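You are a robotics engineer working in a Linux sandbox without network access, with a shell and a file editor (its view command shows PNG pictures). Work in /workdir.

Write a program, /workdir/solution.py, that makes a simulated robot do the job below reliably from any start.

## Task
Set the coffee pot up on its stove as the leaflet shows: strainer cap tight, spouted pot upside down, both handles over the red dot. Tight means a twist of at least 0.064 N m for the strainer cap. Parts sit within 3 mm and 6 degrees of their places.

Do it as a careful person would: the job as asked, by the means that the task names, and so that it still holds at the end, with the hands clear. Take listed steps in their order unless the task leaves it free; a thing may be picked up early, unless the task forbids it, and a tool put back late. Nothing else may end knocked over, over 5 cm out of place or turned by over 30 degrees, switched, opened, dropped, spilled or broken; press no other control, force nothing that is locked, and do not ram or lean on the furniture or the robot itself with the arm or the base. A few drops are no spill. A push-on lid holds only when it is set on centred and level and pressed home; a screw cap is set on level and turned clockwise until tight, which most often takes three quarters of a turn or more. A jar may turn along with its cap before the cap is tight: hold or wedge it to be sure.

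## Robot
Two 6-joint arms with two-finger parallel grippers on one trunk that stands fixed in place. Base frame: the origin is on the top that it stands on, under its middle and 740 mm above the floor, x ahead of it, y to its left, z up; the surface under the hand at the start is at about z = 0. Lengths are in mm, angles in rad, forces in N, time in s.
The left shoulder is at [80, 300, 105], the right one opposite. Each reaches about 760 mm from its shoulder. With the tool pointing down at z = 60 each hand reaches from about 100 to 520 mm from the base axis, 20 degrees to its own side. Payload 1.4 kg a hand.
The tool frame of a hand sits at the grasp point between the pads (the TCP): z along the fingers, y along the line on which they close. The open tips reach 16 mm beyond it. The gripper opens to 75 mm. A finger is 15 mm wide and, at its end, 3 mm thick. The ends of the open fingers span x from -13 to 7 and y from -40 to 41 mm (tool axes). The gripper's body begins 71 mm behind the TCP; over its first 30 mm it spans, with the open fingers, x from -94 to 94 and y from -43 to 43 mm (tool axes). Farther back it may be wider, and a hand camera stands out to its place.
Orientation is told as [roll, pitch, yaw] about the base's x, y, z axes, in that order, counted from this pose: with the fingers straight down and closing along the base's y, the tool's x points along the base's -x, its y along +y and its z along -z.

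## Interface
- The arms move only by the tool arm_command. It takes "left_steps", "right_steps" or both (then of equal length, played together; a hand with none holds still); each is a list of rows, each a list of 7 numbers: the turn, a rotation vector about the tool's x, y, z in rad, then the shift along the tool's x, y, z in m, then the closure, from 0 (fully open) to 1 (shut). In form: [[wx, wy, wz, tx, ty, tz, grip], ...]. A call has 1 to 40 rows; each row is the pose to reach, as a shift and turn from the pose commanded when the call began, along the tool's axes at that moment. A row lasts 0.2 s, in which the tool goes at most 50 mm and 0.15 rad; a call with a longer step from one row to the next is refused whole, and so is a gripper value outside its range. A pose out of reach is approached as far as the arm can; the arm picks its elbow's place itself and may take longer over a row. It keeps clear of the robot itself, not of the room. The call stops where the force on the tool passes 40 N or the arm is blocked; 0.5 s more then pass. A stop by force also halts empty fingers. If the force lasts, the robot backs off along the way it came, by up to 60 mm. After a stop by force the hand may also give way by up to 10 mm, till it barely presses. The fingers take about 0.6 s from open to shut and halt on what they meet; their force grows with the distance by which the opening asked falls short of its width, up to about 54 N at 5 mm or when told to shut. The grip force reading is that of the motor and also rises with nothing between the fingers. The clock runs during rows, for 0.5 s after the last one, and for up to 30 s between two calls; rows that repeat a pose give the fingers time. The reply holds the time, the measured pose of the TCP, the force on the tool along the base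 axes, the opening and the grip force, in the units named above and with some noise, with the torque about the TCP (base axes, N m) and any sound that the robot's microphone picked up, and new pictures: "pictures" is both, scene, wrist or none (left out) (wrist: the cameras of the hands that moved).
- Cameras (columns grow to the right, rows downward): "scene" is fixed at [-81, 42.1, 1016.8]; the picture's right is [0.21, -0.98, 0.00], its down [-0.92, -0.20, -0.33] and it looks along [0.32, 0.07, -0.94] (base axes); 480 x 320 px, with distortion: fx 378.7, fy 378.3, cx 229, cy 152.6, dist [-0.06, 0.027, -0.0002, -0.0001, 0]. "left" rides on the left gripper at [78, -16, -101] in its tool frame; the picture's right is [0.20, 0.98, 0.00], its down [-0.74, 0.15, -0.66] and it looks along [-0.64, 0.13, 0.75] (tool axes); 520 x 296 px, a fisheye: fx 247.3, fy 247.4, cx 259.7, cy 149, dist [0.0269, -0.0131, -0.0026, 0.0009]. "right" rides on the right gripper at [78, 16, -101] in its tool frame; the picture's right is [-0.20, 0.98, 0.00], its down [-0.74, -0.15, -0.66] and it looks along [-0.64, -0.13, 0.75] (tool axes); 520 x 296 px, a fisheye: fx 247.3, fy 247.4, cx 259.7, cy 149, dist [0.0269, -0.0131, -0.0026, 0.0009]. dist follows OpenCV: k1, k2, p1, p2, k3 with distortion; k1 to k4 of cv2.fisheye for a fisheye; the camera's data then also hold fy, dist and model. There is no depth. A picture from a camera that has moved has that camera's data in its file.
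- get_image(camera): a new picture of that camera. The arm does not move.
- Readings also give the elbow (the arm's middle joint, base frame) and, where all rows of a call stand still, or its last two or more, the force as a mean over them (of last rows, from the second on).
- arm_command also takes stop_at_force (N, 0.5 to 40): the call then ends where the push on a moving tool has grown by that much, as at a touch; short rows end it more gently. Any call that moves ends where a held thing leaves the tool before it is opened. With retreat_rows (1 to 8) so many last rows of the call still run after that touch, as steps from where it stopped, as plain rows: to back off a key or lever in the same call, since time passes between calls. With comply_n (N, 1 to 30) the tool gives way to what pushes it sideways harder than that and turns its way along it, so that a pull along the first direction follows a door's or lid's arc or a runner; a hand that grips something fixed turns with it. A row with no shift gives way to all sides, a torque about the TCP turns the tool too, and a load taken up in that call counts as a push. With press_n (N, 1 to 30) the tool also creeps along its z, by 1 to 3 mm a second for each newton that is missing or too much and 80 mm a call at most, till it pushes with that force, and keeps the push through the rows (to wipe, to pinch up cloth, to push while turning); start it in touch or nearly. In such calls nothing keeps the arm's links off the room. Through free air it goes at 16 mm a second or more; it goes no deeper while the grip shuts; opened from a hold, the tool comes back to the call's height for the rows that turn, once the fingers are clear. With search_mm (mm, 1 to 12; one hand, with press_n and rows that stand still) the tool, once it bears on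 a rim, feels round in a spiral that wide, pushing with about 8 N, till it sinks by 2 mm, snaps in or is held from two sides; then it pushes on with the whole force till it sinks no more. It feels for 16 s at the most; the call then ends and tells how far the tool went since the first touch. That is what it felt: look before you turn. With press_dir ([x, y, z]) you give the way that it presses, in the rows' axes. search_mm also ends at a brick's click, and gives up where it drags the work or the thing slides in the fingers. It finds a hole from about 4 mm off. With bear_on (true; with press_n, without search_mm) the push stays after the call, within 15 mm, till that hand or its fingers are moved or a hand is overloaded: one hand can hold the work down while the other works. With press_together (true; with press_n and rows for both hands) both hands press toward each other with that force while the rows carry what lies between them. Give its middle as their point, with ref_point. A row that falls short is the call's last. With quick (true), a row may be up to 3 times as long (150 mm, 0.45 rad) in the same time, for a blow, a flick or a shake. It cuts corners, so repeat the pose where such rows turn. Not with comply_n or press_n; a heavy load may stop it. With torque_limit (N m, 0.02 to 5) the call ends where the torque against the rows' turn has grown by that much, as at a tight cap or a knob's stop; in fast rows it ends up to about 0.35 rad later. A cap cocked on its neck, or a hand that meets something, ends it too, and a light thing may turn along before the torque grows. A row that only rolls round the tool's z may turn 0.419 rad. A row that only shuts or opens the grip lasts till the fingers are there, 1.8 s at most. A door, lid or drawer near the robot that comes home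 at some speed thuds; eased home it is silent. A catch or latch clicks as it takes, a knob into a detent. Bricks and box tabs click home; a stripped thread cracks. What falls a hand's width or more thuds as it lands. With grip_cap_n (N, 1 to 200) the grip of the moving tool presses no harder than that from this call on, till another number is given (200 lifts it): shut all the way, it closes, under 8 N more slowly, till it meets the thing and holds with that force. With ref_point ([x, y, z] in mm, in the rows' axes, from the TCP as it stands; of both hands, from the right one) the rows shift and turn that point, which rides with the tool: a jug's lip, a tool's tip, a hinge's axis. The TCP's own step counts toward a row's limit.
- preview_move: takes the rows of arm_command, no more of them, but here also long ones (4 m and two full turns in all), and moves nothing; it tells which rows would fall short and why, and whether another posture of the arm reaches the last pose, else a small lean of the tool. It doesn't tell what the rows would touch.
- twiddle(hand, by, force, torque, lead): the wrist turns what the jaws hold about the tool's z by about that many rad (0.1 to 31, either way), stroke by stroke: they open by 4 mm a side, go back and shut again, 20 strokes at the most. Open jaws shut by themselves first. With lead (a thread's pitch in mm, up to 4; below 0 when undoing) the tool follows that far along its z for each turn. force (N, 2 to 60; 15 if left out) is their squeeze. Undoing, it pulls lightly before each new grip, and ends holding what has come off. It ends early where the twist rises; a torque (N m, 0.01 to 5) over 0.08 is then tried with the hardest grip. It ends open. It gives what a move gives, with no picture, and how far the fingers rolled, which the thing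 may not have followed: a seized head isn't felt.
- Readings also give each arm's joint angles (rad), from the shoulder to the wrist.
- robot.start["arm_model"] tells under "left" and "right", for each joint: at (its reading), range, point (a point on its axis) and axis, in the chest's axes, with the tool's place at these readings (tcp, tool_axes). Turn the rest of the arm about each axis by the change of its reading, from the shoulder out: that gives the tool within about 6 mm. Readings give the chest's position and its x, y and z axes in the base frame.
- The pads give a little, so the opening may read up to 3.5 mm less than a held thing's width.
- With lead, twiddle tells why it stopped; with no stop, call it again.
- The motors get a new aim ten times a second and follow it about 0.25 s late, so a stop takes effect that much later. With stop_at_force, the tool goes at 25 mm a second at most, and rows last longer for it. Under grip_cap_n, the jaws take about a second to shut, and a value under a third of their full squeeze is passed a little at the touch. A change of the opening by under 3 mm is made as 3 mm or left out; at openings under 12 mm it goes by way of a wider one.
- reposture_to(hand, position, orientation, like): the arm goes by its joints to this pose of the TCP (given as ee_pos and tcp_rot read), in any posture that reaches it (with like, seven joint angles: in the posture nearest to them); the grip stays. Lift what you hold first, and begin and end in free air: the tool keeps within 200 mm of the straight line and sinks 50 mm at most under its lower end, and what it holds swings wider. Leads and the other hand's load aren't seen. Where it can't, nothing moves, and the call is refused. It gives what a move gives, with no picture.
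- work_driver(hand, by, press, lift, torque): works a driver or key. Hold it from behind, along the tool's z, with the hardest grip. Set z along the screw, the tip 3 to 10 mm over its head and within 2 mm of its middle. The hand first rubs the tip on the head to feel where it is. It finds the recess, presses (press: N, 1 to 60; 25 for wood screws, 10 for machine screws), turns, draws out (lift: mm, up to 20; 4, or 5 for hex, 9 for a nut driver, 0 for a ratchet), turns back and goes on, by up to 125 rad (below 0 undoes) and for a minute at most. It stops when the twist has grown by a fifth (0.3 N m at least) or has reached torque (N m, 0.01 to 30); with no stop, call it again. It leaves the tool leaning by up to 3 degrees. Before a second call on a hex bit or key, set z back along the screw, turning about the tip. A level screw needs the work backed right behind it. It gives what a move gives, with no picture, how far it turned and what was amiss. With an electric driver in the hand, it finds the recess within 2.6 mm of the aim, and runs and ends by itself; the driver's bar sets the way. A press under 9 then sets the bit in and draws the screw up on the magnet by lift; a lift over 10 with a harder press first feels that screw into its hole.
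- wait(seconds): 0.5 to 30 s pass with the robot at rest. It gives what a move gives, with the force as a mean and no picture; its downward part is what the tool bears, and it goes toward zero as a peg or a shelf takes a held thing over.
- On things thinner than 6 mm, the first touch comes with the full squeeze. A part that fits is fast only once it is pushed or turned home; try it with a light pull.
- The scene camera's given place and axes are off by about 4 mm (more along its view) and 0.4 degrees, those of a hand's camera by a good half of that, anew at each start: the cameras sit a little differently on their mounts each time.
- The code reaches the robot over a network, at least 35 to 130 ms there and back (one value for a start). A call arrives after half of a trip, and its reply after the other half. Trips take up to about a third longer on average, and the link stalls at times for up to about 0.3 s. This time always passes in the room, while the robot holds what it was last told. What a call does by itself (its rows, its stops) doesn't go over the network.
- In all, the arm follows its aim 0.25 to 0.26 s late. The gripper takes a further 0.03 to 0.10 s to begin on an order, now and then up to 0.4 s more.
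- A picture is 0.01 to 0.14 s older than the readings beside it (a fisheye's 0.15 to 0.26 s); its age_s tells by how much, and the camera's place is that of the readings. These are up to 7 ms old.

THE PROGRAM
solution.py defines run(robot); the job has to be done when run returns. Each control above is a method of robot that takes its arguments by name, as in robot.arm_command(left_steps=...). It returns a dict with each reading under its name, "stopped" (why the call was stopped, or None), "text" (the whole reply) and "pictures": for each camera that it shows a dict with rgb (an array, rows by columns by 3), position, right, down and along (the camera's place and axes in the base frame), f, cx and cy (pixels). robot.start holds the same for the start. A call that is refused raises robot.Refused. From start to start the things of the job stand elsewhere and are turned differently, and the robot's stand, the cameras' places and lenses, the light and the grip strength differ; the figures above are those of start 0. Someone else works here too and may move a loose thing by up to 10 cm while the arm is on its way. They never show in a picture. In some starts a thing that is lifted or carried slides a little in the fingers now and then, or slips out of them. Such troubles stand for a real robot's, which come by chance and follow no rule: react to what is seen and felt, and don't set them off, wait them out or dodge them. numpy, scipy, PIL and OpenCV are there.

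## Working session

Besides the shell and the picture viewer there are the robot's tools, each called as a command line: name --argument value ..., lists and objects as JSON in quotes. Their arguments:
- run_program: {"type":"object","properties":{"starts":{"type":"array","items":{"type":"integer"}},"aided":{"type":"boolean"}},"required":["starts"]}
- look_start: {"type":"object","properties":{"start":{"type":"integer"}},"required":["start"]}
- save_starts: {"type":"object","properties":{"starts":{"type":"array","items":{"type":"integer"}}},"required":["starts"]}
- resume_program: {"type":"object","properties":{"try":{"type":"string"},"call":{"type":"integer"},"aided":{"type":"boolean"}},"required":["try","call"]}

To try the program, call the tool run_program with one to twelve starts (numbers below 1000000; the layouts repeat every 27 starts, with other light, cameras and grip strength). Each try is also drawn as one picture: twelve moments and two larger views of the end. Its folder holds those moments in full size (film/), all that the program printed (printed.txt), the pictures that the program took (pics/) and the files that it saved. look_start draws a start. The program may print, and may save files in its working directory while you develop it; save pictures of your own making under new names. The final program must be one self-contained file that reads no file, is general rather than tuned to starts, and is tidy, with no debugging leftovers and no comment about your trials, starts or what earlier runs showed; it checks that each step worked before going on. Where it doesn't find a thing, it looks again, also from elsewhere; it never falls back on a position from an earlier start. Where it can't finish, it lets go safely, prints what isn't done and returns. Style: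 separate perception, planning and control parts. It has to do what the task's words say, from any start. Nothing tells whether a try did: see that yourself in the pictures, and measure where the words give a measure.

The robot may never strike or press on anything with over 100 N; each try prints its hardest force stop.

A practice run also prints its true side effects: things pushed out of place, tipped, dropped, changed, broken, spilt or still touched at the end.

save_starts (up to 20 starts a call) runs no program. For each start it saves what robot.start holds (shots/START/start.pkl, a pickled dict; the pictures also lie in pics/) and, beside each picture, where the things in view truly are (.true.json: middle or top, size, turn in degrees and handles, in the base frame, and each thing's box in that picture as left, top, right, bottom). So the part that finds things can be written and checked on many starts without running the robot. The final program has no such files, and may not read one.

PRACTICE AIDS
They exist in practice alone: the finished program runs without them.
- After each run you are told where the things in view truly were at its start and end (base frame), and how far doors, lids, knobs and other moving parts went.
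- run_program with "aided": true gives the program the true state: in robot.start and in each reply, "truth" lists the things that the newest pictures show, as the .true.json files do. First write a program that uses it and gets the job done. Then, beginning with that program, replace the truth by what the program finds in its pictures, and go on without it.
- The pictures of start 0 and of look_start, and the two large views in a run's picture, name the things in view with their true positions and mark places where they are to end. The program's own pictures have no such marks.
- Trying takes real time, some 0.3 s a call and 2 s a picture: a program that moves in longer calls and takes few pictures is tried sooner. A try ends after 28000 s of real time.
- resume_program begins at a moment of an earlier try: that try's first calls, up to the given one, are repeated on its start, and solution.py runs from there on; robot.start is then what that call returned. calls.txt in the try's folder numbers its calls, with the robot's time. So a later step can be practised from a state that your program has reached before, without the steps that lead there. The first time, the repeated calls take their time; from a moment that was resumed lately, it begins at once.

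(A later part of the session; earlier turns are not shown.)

```bash
cd /workdir && cat src/5_eyes.py src/7_control.py
```

```text
# ======================================================================================
# Perception: from pictures to the estimate
# ======================================================================================

CANS = ("boiler", "pot")
TABLE_AREA = (-200, -860, 760, 860)
SEARCH_ORDER = {"stove": 0.48, "burner": 0.28, "boiler": 0.45, "pot": 0.45, "basket": 0.4, "cap": 0.38}
SLIPPED = spread_of(3, 4, 0.1, 0.12)


def on_table(across, yaw):
    """The doubt about a thing that stands on the table."""
    return spread_of(across, 0.05, 0.0005, yaw)


def trust(fit):
    return 0.0 if fit is None or fit.surprise > 30 else fit.support


class Eyes:
    """Keeps the estimate up to date from pictures."""

    def __init__(self, world):
        self.world = world
        self.opening = dict.fromkeys(HANDS, FULL_OPENING)
        self.wood = {}
        self.leaflet = None
        self.fixtures = MAST + ARM_STANDS
        self.confirmed = set()
        self.mistakes = []
        self.table_points = [(0.0, 0.0), *(foot[:2] for foot in FOOT.values())]

    def balls_of(self, hand):
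        return arm_balls(hand, self.world.joints[hand], finger_balls(self.opening[hand]), self.world.pose_of(hand))

    def solids_of(self, name):
        frame = self.world.pose_of(name)
        return [solid.placed(frame) for solid in THINGS[name].solids]

    def prepare(self, camera, data):
        """The picture, with what the robot and the fixtures hide marked in it."""
        picture = Picture(data, self.wood.get(camera))
        self.wood[camera] = picture.wood
        if camera in HANDS:
            self.world.move_joints(camera, joints_for(camera, picture.pose @ inverse(CAMERA_IN_TOOL[camera])))
            picture.pose = self.world.pose_of((camera, "camera"))
            picture.mask_fingers(inverse(self.world.value[camera, "camera"]), self.opening[camera])
        else:
            for hand in HANDS:
                picture.mask_balls(self.balls_of(hand))
            picture.mask_solids(MAST + ARM_STANDS)
        return picture

    def find_leaflet(self, picture):
        found = find(picture, picture.materials(), LEAFLET_PATCHES, (-500, -1000, 1000, 1000), 12, 90, 0.2)[0]
        if found.score > 0.2:
            self.leaflet = upright(found.x, found.y, 0, found.yaw)
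            # The wall is taken to be close behind the leaflet, unless the arms are farther back.
            balls = np.vstack([self.balls_of(hand) for hand in HANDS])
            depth = max(WALL_BEHIND_LEAFLET, (carry(inverse(self.leaflet), balls[:, :3])[:, 1] + balls[:, 3]).max() + 15)
            self.fixtures += [solid.placed(self.leaflet) for solid in LEAFLET_SOLIDS + [WALL.placed(upright(y=depth))]]

    def materials_in(self, picture):
        """The materials in a picture, but for those that are printed on the leaflet."""
        usable = picture.usable.copy()
        if self.leaflet is not None:
            picture.mask_solids([solid.placed(self.leaflet) for solid in LEAFLET_SOLIDS])
        materials, picture.usable = picture.materials(), usable
        return materials

    def map_table(self, picture):
        """Notes where a picture shows bare table."""
        spots = lattice(range(60, 500, 20), range(-460, 461, 20), [0])
        wood = sample(self.materials_in(picture)["wood"], picture.project(spots[:, None] + ring(20, 0, 12)))
        self.table_points += list(spots[wood.min(1) > 0.3, :2])

    def is_on_table(self, spot, margin):
        things = [self.world.pose_of(name)[:2, 3] for name in self.confirmed if self.world.parent[name] is None]
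        hull = cv2.convexHull(np.float32(self.table_points + things))
        return cv2.pointPolygonTest(hull, (float(spot[0]), float(spot[1])), True) > margin

    def scan(self, picture, doubt):
        """Searches the whole table for the things that are not known yet."""
        materials, fixtures = self.materials_in(picture), SolidSet(self.fixtures)
        for name in [name for name in SEARCH_ORDER if name not in self.world.things()]:
            kinds = CANS if name in CANS else [name]
            finds = [found for kind in kinds for found in find(
                picture, materials, THINGS[kind].patches, TABLE_AREA, 4, 48 if THINGS[kind].has_yaw else 1, count=5)]
            for found in sorted(finds, reverse=True):
                place = upright(found.x, found.y, 0, found.yaw)
                is_mistake = any(other in kinds and norm(spot - place[:2, 3]) < 30 for other, spot in self.mistakes)
                if (found.score > SEARCH_ORDER[name] and not is_mistake and not self.is_taken(place, name)
                        and fixtures.distances(np.array([[found.x, found.y, 15]])).min() > 10):
                    self.world.put(name, None, place, on_table(doubt, 0.12))
                    break

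    def forget(self, name):
        """Gives up a thing's place. A find that was never confirmed is not taken again."""
        if name not in self.confirmed:
            self.mistakes.append((name, self.world.pose_of(name)[:2, 3]))
        for lost in self.world.with_riders(name):
            self.confirmed.discard(lost)
            del self.world.parent[lost]

    def unevenness(self, picture, name):
        """How mottled a can's top is: the boiler is open there, the pot shows its flat bottom."""
        points = np.vstack([ring(radius, 60, radius) for radius in range(3, 25, 3)])
        pixels = picture.project(carry(self.world.pose_of(name), points))
        is_shown = sample(picture.usable, pixels) > 0.99
        light = np.log(sample(cv2.GaussianBlur(picture.channels[BLUE], (0, 0), 1), pixels, 1.0))[is_shown]
        x, y, _ = points[is_shown].T
        terms = np.column_stack([x ** 0, x, y, x * x, x * y, y * y])
        return np.abs(light - terms @ np.linalg.lstsq(terms, light, rcond=None)[0]).mean()

    def outline_of(self, name, picture, in_camera):
        """The thing's edges that nothing hides."""
        eye = inverse(in_camera)[:3, 3]
        outline = Outline(THINGS[name].edges, eye, self.world.parent[name] is None)
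        points = carry(picture.pose @ in_camera, outline.points)
        is_hidden = sample(picture.usable, picture.project(points)) < 0.5 if len(points) else np.zeros(0, bool)
        for solid in THINGS[name].solids:
            is_hidden |= solid.hides(outline.points, eye, -1.5)
        for other in set(self.world.things()) - {name}:
            for solid in self.solids_of(other):
                is_hidden |= solid.hides(points, picture.pose[:3, 3], 0.5)
        outline.keep(~is_hidden)
        return outline

    def fit(self, name, picture, guess, spread):
        outline = self.outline_of(name, picture, guess)
        if (~outline.is_faint).sum() < 12 or norm(guess[:3, 3]) > 450:
            return None
        return fit_edges(picture, outline, guess, spread)

    def observe(self, hand, picture, wanted):
        """Fits what a hand's picture shows, and searches for the wanted things. Returns those found."""
        world, seen = self.world, set()
        for name in dict.fromkeys([*wanted, *(name for name in THINGS if name in self.confirmed)]):
            if world.parent[name] is not None:
                is_seen = self.follow(hand, picture, name, may_have_slipped=name in wanted)
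            else:
                is_sure = np.trace(world.doubt(name, (hand, "camera"))[:3, :3]) < 8 ** 2
                is_seen = is_sure and self.follow(hand, picture, name)
                if not is_seen and (name in wanted or (is_sure and self.is_gone(hand, picture, name))):
                    is_seen = self.seek(hand, picture, name)
            if is_seen:
                seen.add(name)
        return seen

    def fit_in_place(self, hand, picture, name, shift=np.zeros(6)):
        """Fits a thing about where it is expected, allowing for a shift."""
        world, camera = self.world, (hand, "camera")
        picture.pose = world.pose_of(camera)
        spread = world.doubt(name, camera) + np.diag(shift ** 2)
        return self.fit(name, picture, world.relative(name, camera)[0], spread)

    def is_gone(self, hand, picture, name):
        """Whether a thing's place is in plain view, and the thing is not there."""
        fit = self.fit_in_place(hand, picture, name)
        return fit is not None and fit.count > 30 and fit.support < 0.25

    def follow(self, hand, picture, name, may_have_slipped=False):
        """Corrects the estimate by a thing that is about where it is expected. Tells whether it is."""
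        fit = self.fit_in_place(hand, picture, name)
        if may_have_slipped and trust(fit) < 0.8:
            slipped = self.fit_in_place(hand, picture, name, SLIPPED)
            if trust(slipped) > max(trust(fit) + 0.2, 0.65):
                self.world.loosen(name, SLIPPED)
                fit = slipped
        if trust(fit) < 0.5:
            return False
        self.world.correct(name, (hand, "camera"), fit.pose, fit.information, fit.pull)
        return True

    def seek(self, hand, picture, name, reach=130):
        """Searches the table round a thing's last place for it, and fits it there."""
        world, camera, thing = self.world, (hand, "camera"), THINGS[name]
        picture.pose = world.pose_of(camera)
        x, y = world.pose_of(name)[:2, 3]
        for found in find(picture, self.materials_in(picture), thing.patches,
                          (x - reach, y - reach, x + reach, y + reach), 3, 60 if thing.has_yaw else 1, count=3):
            place = upright(found.x, found.y, 0, found.yaw if thing.has_yaw else yaw_of(world.pose_of(name)))
            if found.score < 0.2 or self.is_taken(place, name):
                continue
            guess = inverse(picture.pose) @ place
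            fit = self.fit(name, picture, guess, self.spread_after_find(name, camera, guess))
            if fit and fit.support > 0.55:
                miss = to_twist(inverse(world.relative(name, camera)[0]) @ fit.pose)
                expected = world.doubt(name, camera) + np.diag(spread_of(0.5, 2, 0.03, 0.03) ** 2)
                if miss @ np.linalg.solve(expected, miss) > 16:
                    world.put(name, None, place, on_table(60, 0.6))
                world.correct(name, camera, fit.pose, fit.information, fit.pull)
                return True
        return False

    def is_taken(self, place, name):
        """Whether another thing is known to be there."""
        solids = [solid for other in self.world.things() if other != name and self.world.parent[other] is None
                  for solid in self.solids_of(other)]
        return bool(solids) and SolidSet(solids).distances(carry(place, [(0, 0, 10)])).min() < 12

    def spread_after_find(self, name, camera, guess):
        """What stays in doubt once it is known where in the picture a thing shows."""
        top = pose((0, 0, THINGS[name].patches[0][1][0, 2]))
        ray = inverse(guess @ top)[:3, 3]
        across = (np.eye(3) - np.outer(unit(ray), unit(ray))) @ adjoint(inverse(top))[:3]
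        information = across.T @ across / 3 ** 2 + np.diag([0, 0, 0, 0, 0, 1 / 0.08 ** 2])
        spread = self.world.doubt(name, camera) + np.diag(on_table(60, 0.6) ** 2)
        return np.linalg.solve(np.eye(6) + spread @ information, spread)


# ======================================================================================
# Control
# ======================================================================================

# The most that a row moves: the TCP in mm, the tool and any joint in rad.
BRISK, CARRYING, GENTLE = (38, 0.125, 0.16), (22, 0.08, 0.11), (5, 0.04, 0.04)
JOINT_STIFFNESS = np.array([80.0, 80.0, 80.0, 10.0, 10.0, 10.0])
MAX_ROWS = 40


class Lag:
    """How far each joint stays behind its command: by a bias, and by friction against its way."""

    def __init__(self):
        self.values = np.column_stack([[0, 0, 0.004, 0, 0, 0], [0.005, 0.009, 0.009, 0.008, 0.005, 0.006]])
        self.covariances = np.tile(np.diag([0.004, 0.002]) ** 2, (6, 1, 1))

    def expected(self, ways):
        return self.values[:, 0] - ways * self.values[:, 1]

    def loosen(self, bias):
        self.covariances += np.diag([bias, bias / 4]) ** 2

    def learn(self, ways, lags, scatter):
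        for j in np.nonzero(ways)[0]:
            row = np.array([1.0, -ways[j]])
            shared = self.covariances[j] @ row
            gain = shared / (row @ shared + scatter ** 2)
            self.values[j] += gain * np.clip(lags[j] - row @ self.values[j], -0.01, 0.01)
            self.covariances[j] -= np.outer(gain, shared)
        self.values[:, 1] = self.values[:, 1].clip(0.001, 0.03)


class Arm:
    """Drives one arm, so that its tool truly gets where it is sent."""

    def __init__(self, robot, eyes, hand):
        self.robot, self.eyes, self.world, self.hand = robot, eyes, eyes.world, hand
        self.lag = Lag()
        self.commanded = None
        self.closure = 0.0
        self.take(robot.start)

    @property
    def joints(self):
        return self.world.joints[self.hand]

    @property
    def tool(self):
        return self.world.pose_of(self.hand)

    @property
    def opening(self):
        return self.eyes.opening[self.hand]

    @property
    def resting_command(self):
        return self.joints - self.lag.expected(0)

    def take(self, reply):
        """Takes in the readings; the TCP's position is finer than the joint angles."""
        q = np.array(reply[f"{self.hand}_joint angles"], float)[MOVING_JOINTS]
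        miss = reply[f"{self.hand}_ee_pos"] - tool_pose(self.hand, q)[:3, 3]
        self.world.move_joints(self.hand, q + np.linalg.pinv(jacobian(self.hand, q)[:3]) @ miss)
        self.eyes.opening[self.hand] = float(reply[f"{self.hand}_gripper_width"])
        self.reply = reply

    def anchor(self):
        """Commands the pose that the arm has, so that its command is known."""
        self.commanded = tool_pose(self.hand, self.resting_command)
        angles = Rotation.from_matrix(self.commanded[:3, :3] @ DOWN).as_euler("xyz")
        try:
            self.take(self.robot.reposture_to(hand=self.hand, position=self.commanded[:3, 3].tolist(),
                                              orientation=angles.tolist()))
        except self.robot.Refused:
            self.lag.loosen(0.01)

    def play(self, commands, closures=None, **options):
        """Sends joint commands as rows."""
        if self.commanded is None:
            self.anchor()
        tools = [tool_pose(self.hand, q) for q in commands]
        closures = [self.closure] * len(tools) if closures is None else closures
        twists = [to_twist(inverse(self.commanded) @ tool) for tool in tools]
        rows = [[*map(float, twist[3:]), *map(float, twist[:3] / 1000), float(closure)]
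                for twist, closure in zip(twists, closures)]
        try:
            reply = self.robot.arm_command(**{f"{self.hand}_steps": rows}, **options)
        except self.robot.Refused as refusal:
            self.commanded = None
            raise Trouble(f"a move of the {self.hand} arm was refused: {refusal}") from refusal
        self.take(reply)
        self.commanded, self.closure = tools[-1], closures[-1]
        if reply["stopped"]:
            self.commanded = None
            raise Trouble(f"the {self.hand} arm was stopped: {reply['stopped']}")

    def timed(self, waypoints, speed):
        """Splits joint waypoints into runs of rows, each with a soft start and end."""
        tools = [tool_pose(self.hand, q) for q in waypoints]
        twists = np.array([to_twist(inverse(a) @ b) for a, b in zip(tools, tools[1:])])
        steps = np.column_stack([norm(twists[:, :3]), norm(twists[:, 3:]), np.abs(np.diff(waypoints, axis=0)).max(1)])
        clock = np.concatenate([[0], np.cumsum((steps / speed).max(1) + 1e-6)])
        runs = int(max(clock[-1] / (MAX_ROWS - 8), norm(twists[:, 3:]).sum() / 2.8)) + 1
        length = clock[-1] / runs
        count = next(n for n in range(1, MAX_ROWS) if self.paces(n).sum() >= length)
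        times = np.cumsum(self.paces(count)) * length / self.paces(count).sum()
        return [np.column_stack([np.interp(run * length + times, clock, joint) for joint in waypoints.T])
                for run in range(runs)]

    @staticmethod
    def paces(count):
        return np.minimum(np.minimum(np.arange(1, count + 1), np.arange(count, 0, -1)) / 3, 1)

    def waypoints(self, tools):
        joints = [self.world.joints_at(self.hand, tool) for tool in tools]
        if any(q is None or (q < JOINT_LOW).any() or (q > JOINT_HIGH).any() for q in joints):
            raise Trouble(f"a pose is out of the {self.hand} arm's reach")
        return np.array(joints)

    def leading(self, start, run):
        """Commands that lead each joint by its lag, and the way in which each joint turns last."""
        commands, ways, turning_point = [], np.zeros(6), start
        for q in run:
            has_moved = (np.abs(q - turning_point) > 0.0004) | ((q - turning_point) * ways > 0)
            ways = np.where(has_moved, np.sign(q - turning_point), ways)
            turning_point = np.where(has_moved, q, turning_point)
            commands.append(q - self.lag.expected(ways))
        return commands, ways

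    def follow(self, tools, speed, is_free=True, look=False):
        """Goes through true poses of the tool; at the end the joints slacken."""
        runs = self.timed(np.vstack([self.joints, self.waypoints(tools)]), speed)
        for run in runs:
            start = self.joints
            commands, ways = self.leading(start, run)
            self.play(commands + [commands[-1], commands[-1], run[-1] - self.lag.expected(0)],
                      **({"pictures": "wrist"} if look and run is runs[-1] else {}))
            if is_free:
                extent = min(norm(run[-1] - start), 0.5)
                self.lag.loosen(0.0004 + 0.004 * extent)
                self.lag.learn(ways, self.joints - commands[-1], 0.003 + 0.008 * extent)

    def go(self, tool, speed=GENTLE, **options):
        self.follow(straight_line(self.tool, tool), speed, **options)

    def press_along(self, tools, push):
        """Follows poses while pressing straight down with a force, which stays on.

        The soft joints turn an offset of their commands into that force. Returns the clockwise
        twist that the hand then exerts, with the friction of its joints, in N m.
        """
        run = self.waypoints(tools)
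        commands = [command - push * jacobian(self.hand, q)[2] / 1000 / JOINT_STIFFNESS
                    for command, q in zip(self.leading(run[0], run)[0], run)]
        self.play(self.ramp_to(commands[0]) + commands[1:] + commands[-1:] * 3)
        return self.reply[f"{self.hand}_wrist_torque"][2]

    def ramp_to(self, command):
        if self.commanded is None:
            self.anchor()
        start = joints_for(self.hand, self.commanded)
        return list(np.linspace(start, command, int(np.abs(command - start).max() / 0.025) + 2)[1:])

    def relax(self):
        """Takes a push off."""
        self.play(self.ramp_to(self.resting_command))

    def set_opening(self, opening, rows=3, **options):
        closures = np.linspace(self.closure, 1 - np.clip(opening / FULL_OPENING, 0, 1), rows + 1)[1:].tolist()
        self.play([self.resting_command] * (rows + 2), closures + closures[-1:] * 2, **options)
        self.lag.loosen(0.002)

    def picture(self):
        """The hand's newest picture."""
        pictures = self.reply.get("pictures") or self.robot.get_image(camera=self.hand)["pictures"]
        self.reply = {}
        return self.eyes.prepare(self.hand, pictures[self.hand])


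class Crew:
    """Both arms, and what is known of the table."""

    def __init__(self, robot):
        self.robot = robot
        self.world = World()
        self.eyes = Eyes(self.world)
        self.arms = {hand: Arm(robot, self.eyes, hand) for hand in HANDS}
        self.last_picture = None

    def space(self, hand):
        return Space(self.eyes, hand).mind_other_arm(self.eyes)

    def hands_by_distance(self, name):
        return sorted(HANDS, key=lambda hand: norm(self.world.pose_of(name)[:3, 3] - FOOT[hand]))

    def nearest_hand(self, name):
        return min(HANDS, key=lambda hand: norm(self.world.pose_of(name)[:3, 3] - self.world.pose_of(hand)[:3, 3]))

    def travel(self, hand, tool, margin=ROUTE_MARGIN, look=False):
        """Goes to a pose round everything in the way; if need be, the other arm makes more room."""
        arm = self.arms[hand]
        try:
            route = self.space(hand).route(arm.tool, tool, margin)
        except Trouble:
            self.park(other_hand(hand), 1.3)
            route = self.space(hand).route(arm.tool, tool, margin / 2)
        arm.follow(route, CARRYING if self.world.held_by(hand) else BRISK, look=look)

    def park(self, hand, swing=0.5):
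        """Draws an arm up and outward, out of the other one's way."""
        arm, space = self.arms[hand], self.space(hand)
        tool = parking_place(space, swing)
        if norm(to_twist(inverse(arm.tool) @ tool)) > 30:
            try:
                route = space.route(arm.tool, tool, 25)
            except Trouble:
                route = space.route(arm.tool, tool, ROUTE_MARGIN / 2)
            arm.follow(route, BRISK)

    def look(self, hand, *wanted):
        """Takes in a picture of a hand's camera. Returns the things that were found in it."""
        self.last_picture = self.arms[hand].picture()
        return self.eyes.observe(hand, self.last_picture, wanted)

    def view(self, hand, name, turn=0.0, margin=25):
        """Goes to look at a thing from close by. Tells whether it was found; None if out of reach."""
        self.park(other_hand(hand))
        point = carry(self.world.pose_of(name), (0, 0, THINGS[name].height / 2))
        tool = best_view(self.space(hand), point, margin, turn)
        if tool is None:
            return None
        self.travel(hand, tool, margin, look=True)
        return name in self.look(hand, name)
```

```bash
cd /workdir && cat src/6_planning.py
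```

```text
# ======================================================================================
# Planning
# ======================================================================================

JOINT_MARGIN = 0.04
ROUTE_MARGIN = 12.0
LEANS = (-0.45, -0.3, -0.15, 0.0, 0.12, 0.25, 0.38, 0.52, 0.68, 0.85)
TURNS = np.arange(36) * 2 * pi / 36

# hold: the tool's pose in the part's frame. goal: where the part goes.
Transfer = namedtuple("Transfer", "merit hand hold goal")


def stance(position, yaw, lean, bank=0.0):
    """A pose of the tool. With lean, the camera's side is lower and the fingers point ahead."""
    return pose(position, rot_z(yaw) @ rot_y(-lean) @ rot_x(bank) @ DOWN)


def to_polar(hand, tool):
    """Swing, radius, height, yaw from the radius, lean and bank, round the arm's foot."""
    x, y, z = tool[:3, 3] - FOOT[hand]
    axes, swing = tool[:3, :3] @ DOWN, atan2(y, x)
    return np.array([swing, hypot(x, y), z, wrap(atan2(axes[1, 0], axes[0, 0]) - swing),
                     asin(axes[2, 0]), atan2(axes[2, 1], axes[2, 2])])


def from_polar(hand, polar):
    swing, radius, z, yaw, lean, bank = polar
    return stance(FOOT[hand] + (radius * cos(swing), radius * sin(swing), z), swing + yaw, lean, bank)


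def backed_off(tool, distance):
    return tool @ pose((0, 0, -distance))


def straight_line(start, end, step=6.0):
    """Poses from one to another, without the first."""
    twist = to_twist(inverse(start) @ end)
    count = int(max(norm(twist[:3]), 150 * norm(twist[3:])) / step) + 1
    return [start @ from_twist(twist * k / count) for k in range(1, count + 1)]


def hold_on(name, turn, lean):
    """The tool's pose in the frame of a part that it holds."""
    part = PARTS[name]
    height = part.tip_height + part.depth * cos(lean) + 5.5 * abs(sin(lean))
    return stance((0, 0, height), turn, lean) @ pose((-1, 0, part.depth - 15.5))


class Space:
    """What one arm, with what it holds, has to keep clear of."""

    def __init__(self, eyes, hand, opening=None, without=()):
        world = self.world = eyes.world
        self.hand = hand
        self.fingers = finger_balls(eyes.opening[hand] if opening is None else opening)
        held = [name for name in world.with_riders(hand)[1:] if name not in without]
        self.load = np.vstack([np.zeros((0, 3))] + [solid.placed(world.relative(name, hand)[0]).outline()
                                                    for name in held for solid in THINGS[name].solids])
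        things = [solid for name in world.things() if name not in (*held, *without)
                  for solid in eyes.solids_of(name)]
        self.solids = SolidSet(things + eyes.fixtures)
        self.berths = np.array([0] * len(things) + [12] * len(eyes.fixtures))[:, None]
        self.other_arm = None

    def mind_other_arm(self, eyes):
        self.other_arm = eyes.balls_of(other_hand(self.hand))
        return self

    def joints(self, tool, margin=JOINT_MARGIN):
        q = self.world.joints_at(self.hand, tool)
        return q if q is not None and (q > JOINT_LOW + margin).all() and (q < JOINT_HIGH - margin).all() else None

    def clearance(self, tool, over_table=True):
        """The least gap at a pose of the tool, in mm; far below zero if the arm cannot get there."""
        q = self.joints(tool)
        if q is None:
            return -1000.0
        balls = arm_balls(self.hand, q, self.fingers, tool)
        balls = np.vstack([balls, np.column_stack([carry(tool, self.load), np.zeros(len(self.load))])])
        links, moving, hand = balls[:7], balls[2:], balls[13:]
        gaps = [(self.solids.distances(moving[:, :3]) - self.berths - moving[:, 3]).min(),
                ball_gap(links, hand) - 10]
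        if over_table:
            gaps.append((hand[:, 2] - hand[:, 3]).min())
        if self.other_arm is not None:
            gaps.append(ball_gap(moving, self.other_arm) - 20)
        return min(gaps)

    def lowest_point(self, tool):
        return carry(tool, np.vstack([self.load, self.fingers[:, :3]]))[:, 2].min()

    def route(self, start, end, margin=ROUTE_MARGIN):
        """Poses of the tool that lead from one pose to another, keeping a held part level."""
        if self.joints(end, 0.01) is None:
            raise Trouble(f"a pose is out of the {self.hand} arm's reach")
        return Router(self, start, end, margin).route()


class Router:
    """Finds a way between two poses of the tool, in polar terms round the arm's foot."""

    SCALE = np.array([300, 1, 1, 110, 150, 150])

    def __init__(self, space, start, end, margin):
        self.space, self.margin = space, margin
        self.tool_at = partial(from_polar, space.hand)
        self.ends = np.array([to_polar(space.hand, start), to_polar(space.hand, end)])
        self.end_gaps = np.array([max(space.clearance(start), -25), max(space.clearance(end), 0)]) - 1
        self.hang = max(tool[2, 3] - space.lowest_point(tool) for tool in (start, end))

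    def is_clear(self, polar):
        """Near the ends it may be as tight as it is there."""
        allowed = (self.end_gaps + norm((self.ends - polar) * self.SCALE) / 8).min()
        return self.space.clearance(self.tool_at(polar)) >= min(allowed, self.margin)

    def between(self, start, end):
        return np.linspace(start, end, int(norm((end - start) * self.SCALE) / 12) + 2)[1:]

    def is_open(self, start, end):
        polars = self.between(start, end)[:-1]
        return all(self.is_clear(polars[k]) for k in sorted(range(len(polars)), key=lambda k: (k + 2) % 4))

    def above(self, polar, floor):
        """The pose raised until all that hangs from the hand is over a height, and drawn into reach."""
        for shift in (0, -15, 15, -30, 30, -45, -60, -80, -100, -130):
            candidate = np.array([polar[0], polar[1] + shift, max(polar[2], floor + self.hang), *polar[3:]])
            if self.space.joints(self.tool_at(candidate), 2 * JOINT_MARGIN) is not None:
                break
        return candidate

    def plain_ways(self):
        """Straight where it is near or high; else over the loose things, or lower or higher."""
        start, end = self.ends
        if norm(self.tool_at(start)[:3, 3] - self.tool_at(end)[:3, 3]) < 70 or self.ends[:, 2].min() - self.hang > 80:
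            yield [start, end]
        for floor in (85, 110, 150, 60, 200):
            yield [start, self.above(start, floor), self.above(end, floor), end]

    def random_way(self):
        """Grows a tree from each end toward random poses until the two meet."""
        random = np.random.default_rng(0)
        spread = np.array([0.3, 0, 0, 0.6, 0.05 if len(self.space.load) else 0.4, 0])
        trees = [[[end]] for end in self.ends]
        for count in range(900):
            goal = self.ends[0] + (self.ends[1] - self.ends[0]) * random.uniform(size=6) + random.normal(size=6) * spread
            goal[1:3] = random.uniform(110, 560), random.uniform(25, 230) + self.hang
            first = self.grow(trees[count % 2], goal, 8)
            second = self.grow(trees[1 - count % 2], first[-1], 100)
            if np.allclose(first[-1], second[-1]):
                return self.shortened((first + second[-2::-1])[::-1 if count % 2 else 1])
        raise Trouble(f"the {self.space.hand} arm finds no clear way")

    def grow(self, tree, goal, steps):
        """Lengthens the branch that ends nearest to a pose toward it, and returns that branch."""
        branch = tree[norm((np.array([branch[-1] for branch in tree]) - goal) * self.SCALE).argmin()]
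        for polar in itertools.takewhile(self.is_clear, self.between(branch[-1], goal)[:steps]):
            branch = branch + [polar]
            tree.append(branch)
        return branch

    def shortened(self, stops):
        kept, k = [stops[0]], 0
        while k < len(stops) - 1:
            k = next(j for j in range(len(stops) - 1, k, -1) if j == k + 1 or self.is_open(stops[k], stops[j]))
            kept.append(stops[k])
        return kept

    def route(self):
        stops = next((way for way in self.plain_ways()
                      if all(map(self.is_clear, way[1:-1])) and all(map(self.is_open, way, way[1:]))), None)
        stops = stops or self.random_way()
        return [self.tool_at(polar) for start, end in zip(stops, stops[1:]) for polar in self.between(start, end)]


def other_hand(hand):
    return HANDS[hand == HANDS[0]]


def ball_gap(some, others):
    return (norm(some[:, None, :3] - others[:, :3]) - some[:, None, 3] - others[:, 3]).min()


def parking_place(space, swing):
    """A high pose, swung outward by about an angle."""
    poses = [from_polar(space.hand, (-MIRROR[space.hand] * turn, radius, 235, 0, 0.5, 0))
             for turn in swing + np.array([0, 0.4, -0.4, 0.8, -0.8, -1.2]) for radius in (235, 205)]
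    return max(poses, key=lambda tool: min(space.clearance(tool), 26))


def lookouts(hand):
    """High poses from which the hand's camera, all in all, sees the table on its side."""
    return [from_polar(hand, (MIRROR[hand] * swing, radius, 190, MIRROR[hand] * yaw, 0.2, 0))
            for swing, radius, yaw in ((0.9, 230, 0.9), (1.3, 200, 1.2), (0.8, 230, 0), (0.1, 260, 0.4),
                                       (0.1, 260, -0.8), (-0.8, 230, -0.8), (0.5, 300, 1.7))]


def best_view(space, point, margin, turn=0.0):
    """A pose from which the hand's camera sees a point from above, yawed by about an angle from the radius."""
    swing = to_polar(space.hand, pose(point))[0]
    choices = itertools.product(np.arange(-4, 5) * 0.4, (-0.25, 0.0, 0.2, 0.4, 0.6, 0.75), (105, 140, 190, 250), (0.3, 0))

    def cost(choice):
        yaw, lean, distance, offset = choice
        return abs(yaw - turn) + 2 * abs(lean) + distance / 100 + 2 * (0.3 - offset)

    for yaw, lean, distance, offset in sorted(choices, key=cost):
        tool = stance(point, swing + yaw, lean) @ pose((offset * distance, 0, -distance))
        if tool[2, 3] > 100 and space.joints(tool, 0.1) is not None and space.clearance(tool) > margin:
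            return tool
    return None


def free_spots(eyes, name):
    """Places on the table with room for a part, those between the arms first."""
    others = set(eyes.world.things()) - set(eyes.world.with_riders(name))
    solids = SolidSet([solid for other in others for solid in eyes.solids_of(other)] + eyes.fixtures)
    spots = lattice(range(140, 361, 20), range(-380, 381, 20), [10])
    room = solids.distances(spots).min(0)
    chosen = []
    for k in np.argsort(norm(spots - (240, 0, 10)) - 3 * np.minimum(room, 110)):
        if room[k] > 55 and all(norm(spots[k] - spot) > 70 for spot in chosen) and eyes.is_on_table(spots[k], 25):
            chosen.append(spots[k])
    return [upright(x, y) for x, y, _ in chosen]


def spot_for_held(eyes, hand):
    """A place near by on which a hand can put down what it holds."""
    world, space = eyes.world, Space(eyes, hand)
    name = world.held_by(hand)
    yaw = yaw_of(world.pose_of(name))
    for spot in sorted(free_spots(eyes, name), key=lambda spot: norm(spot[:3, 3] - world.pose_of(name)[:3, 3])):
        for turn in sorted(wrap(TURNS), key=abs):
            place = spot @ upright(yaw=yaw + turn)
            tools = [raised(place, height) @ inverse(world.value[name]) for height in (0, 40, 80)]
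            if min(space.clearance(tool, over_table=False) for tool in tools) > 18:
                return place
    raise Trouble(f"there is no room to put the {name} down")


def level(place):
    return upright(*place[:3, 3], yaw_of(place))


class Stack:
    """Where the parts belong, and whether they are there."""

    # Screwing the cap takes the boiler along a little, so it is set on that much the other way.
    HEAD_START = radians(2.5)

    def __init__(self, world):
        self.world = world
        self.cap_sunk = 0.0
        self.is_cap_tight = False

    def height_of(self, name):
        return PARTS[name].seat - self.cap_sunk * (name == "cap")

    def seat_of(self, name):
        """Where a part belongs: on the axis of what carries it, turned as the stove is."""
        yaw = yaw_of(self.world.pose_of("stove")) + self.HEAD_START * (name == "boiler" and not self.cap_sunk)
        return upright(*carry(self.world.pose_of(PARTS[name].base), (0, 0, self.height_of(name))), yaw)

    def miss_of(self, name):
        """The pose of a part's foot, seen from its seat."""
        return inverse(self.seat_of(name)) @ self.world.pose_of(name)

    def is_seated(self, name):
        if self.world.parent.get(name) != PARTS[name].base:
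            return False
        miss = self.miss_of(name)
        return norm(miss[:2, 3]) < 2.8 and miss[2, 3] < 2.0 and tilt_of(miss) < radians(3.5)

    def is_in_place(self, name, degrees):
        return self.is_seated(name) and (not THINGS[name].has_yaw or abs(yaw_of(self.miss_of(name))) < radians(degrees))

    def settle(self, released=None):
        """Takes in that the seated parts, and one that was just let go, rest on their seats."""
        for name in PARTS:
            if name == released or self.is_seated(name):
                self.world.rest(name, self.height_of(name), PARTS[name].play)

    def nudge(self):
        """Takes in that the boiler may have been touched."""
        if self.world.parent.get("boiler") == "stove":
            self.world.loosen("boiler", spread_of(0.5, 0.1, 0.008, 0.015))


class TransferPlanner:
    """Chooses the hand and the hold with which a part goes from its place to another.

    After setbacks it varies its choice, the more so the more there were.
    """

    HOVER, LIFT = 75.0, 25.0

    def __init__(self, eyes, name, setbacks=0):
        random = np.random.default_rng(setbacks)
        self.whims = {key: random.uniform(0, 1.5 * setbacks) for key in (*HANDS, *LEANS, *range(1, 13))}
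        self.world, self.name, self.part = eyes.world, name, PARTS[name]
        self.eyes, self.moving = eyes, eyes.world.with_riders(name)
        self.wide = {hand: Space(eyes, hand, FULL_OPENING, self.moving) for hand in HANDS}
        self.narrow = {hand: Space(eyes, hand, self.part.width + 4, self.moving) for hand in HANDS}
        self.holds = self.own_holds()

    def own_holds(self):
        """The holds that leave the part's handle and spout free, with a merit each."""
        solids = THINGS[self.name].solids
        holds = {}
        for k, lean in itertools.product(range(len(TURNS)), LEANS):
            hold = hold_on(self.name, TURNS[k], lean)
            gap = 20.0
            if THINGS[self.name].has_yaw:
                balls = np.vstack([finger_balls(self.part.width), palm_balls("left"), palm_balls("right")])
                gap = (SolidSet(solids[1:]).distances(carry(hold, balls[:, :3])) - balls[:, 3]).min()
            if gap > 7:
                off = abs(lean - self.part.lean)
                holds[k, lean] = min(gap, 16) / 2 - 10 * off - 12 * off ** 2
        return holds

    def merit_of(self, space, tools, least, enough):
        """Grows with the room round the hand and to the joints' ends; None if there is too little."""
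        joints = [space.joints(tool, 2 * JOINT_MARGIN) for tool in tools]
        if any(q is None for q in joints):
            return None
        gap = min(space.clearance(tool, over_table=False) for tool in tools)
        palm = carry(tools[0], palm_balls(space.hand)[:, :3])[:, 2] - palm_balls(space.hand)[:, 3]
        slack = min(min((q - JOINT_LOW).min(), (JOINT_HIGH - q).min()) for q in joints)
        if gap < least or palm.min() < 8:
            return None
        return 8 * (min(gap, enough) - least) / (enough - least) + 20 * min(slack, 0.25)

    def in_the_open(self, hand, tool):
        return self.merit_of(self.wide[hand], [tool, backed_off(tool, self.HOVER), raised(tool, self.LIFT)], 4, 20)

    def on_stove(self, hand, tool):
        least, enough = (-6, 3) if self.name == "burner" else (-3, 1)
        return self.merit_of(self.narrow[hand], [raised(tool, 2), raised(tool, self.part.entry + 14)], least, enough)

    def liking(self, hand, k, lean):
        return self.holds.get((k, lean), -50) / 2 + self.whims[hand] + self.whims[lean] + self.whims[1 + k // 3]

    def options(self, place, judge):
        """The merit of each hand and hold with the part at a place."""
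        merits = {(hand, k, lean): judge(hand, place @ hold_on(self.name, TURNS[k], lean))
                  for hand in HANDS if norm(place[:2, 3] - FOOT[hand][:2]) < 680 for k, lean in self.holds}
        return {key: merit + self.liking(*key) for key, merit in merits.items() if merit is not None}

    def best(self, picks, drops, goal):
        """The best transfer that both ends allow. A round part may arrive turned."""
        best = None
        for (hand, k, lean), merit in picks.items():
            for j in [k] if THINGS[self.name].has_yaw else range(len(TURNS)):
                if (hand, j, lean) in drops and (best is None or merit + drops[hand, j, lean] > best.merit):
                    best = Transfer(merit + drops[hand, j, lean], hand, hold_on(self.name, TURNS[k], lean),
                                    goal @ upright(yaw=TURNS[j] - TURNS[k]))
        return best

    def has_room(self, place):
        points = np.vstack([solid.placed(place).outline() for solid in THINGS[self.name].solids])
        return self.wide[HANDS[0]].solids.distances(points).min() > 18

    def plan(self, goal):
        """A transfer to the goal or, if no hand can do that in one go, to a spot on the way."""
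        picks = self.options(level(self.world.pose_of(self.name)), self.in_the_open)
        drops = self.options(goal, self.on_stove)
        direct = self.best(picks, drops, goal)
        if direct is not None and direct.merit > 23:
            return direct, True
        best = (direct.merit + 4, direct, True) if direct else (-np.inf, None, False)
        for spot in free_spots(self.eyes, self.name)[:14]:
            at_spot = {(hand, k, lean): self.in_the_open(hand, spot @ hold_on(self.name, TURNS[k], lean))
                       for hand, lean in {key[::2] for key in (*picks, *drops)} for k in range(len(TURNS))}
            for turn in range(0, len(TURNS), 2 if THINGS[self.name].has_yaw else len(TURNS)):
                if not self.has_room(spot @ upright(yaw=TURNS[turn])):
                    continue
                there = {(hand, (k - turn) % len(TURNS), lean): merit + self.liking(hand, (k - turn) % len(TURNS), lean)
                         for (hand, k, lean), merit in at_spot.items() if merit is not None}
                first, second = self.best(picks, there, spot @ upright(yaw=TURNS[turn])), self.best(there, drops, goal)
                if first and second and min(first.merit, second.merit) > best[0]:
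                    best = (min(first.merit, second.merit), first, False)
            if best[0] > 27:
                break
        if best[1] is None:
            raise Trouble(f"no hand can bring the {self.name} to the stove")
        return best[1:]


# A clockwise stroke round the cap: the hand, its lean, and the yaws of the hold from first to last.
Stroke = namedtuple("Stroke", "merit hand lean yaws")


def plan_stroke(eyes, preferred):
    """The longest and most upright stroke that a hand can make, with a liking for one of them."""
    place = pose(eyes.world.pose_of("cap")[:3, 3])
    strokes = []
    for hand, lean in itertools.product(HANDS, [lean for lean in LEANS if lean >= 0]):
        space = Space(eyes, hand, FULL_OPENING, ["cap"])
        is_free = [space.joints(tool, 0.17) is not None and min(space.clearance(tool), space.clearance(raised(tool, 25))) > 7
                   for tool in (place @ hold_on("cap", yaw, lean) for yaw in TURNS)]
        for first in range(len(TURNS)):
            count = next((n for n in range(17) if not is_free[first - n]), 17)
            yaws = TURNS[first] - TURNS[:count]
            if count > 2:
                off_middle = abs(space.joints(place @ hold_on("cap", yaws.mean(), lean))[5])
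                strokes.append(Stroke(count - 12 * lean - off_middle + 4 * (hand == preferred), hand, lean, yaws))
    if not strokes:
        raise Trouble("no hand can turn the cap")
    return max(strokes, key=lambda stroke: stroke.merit)
```

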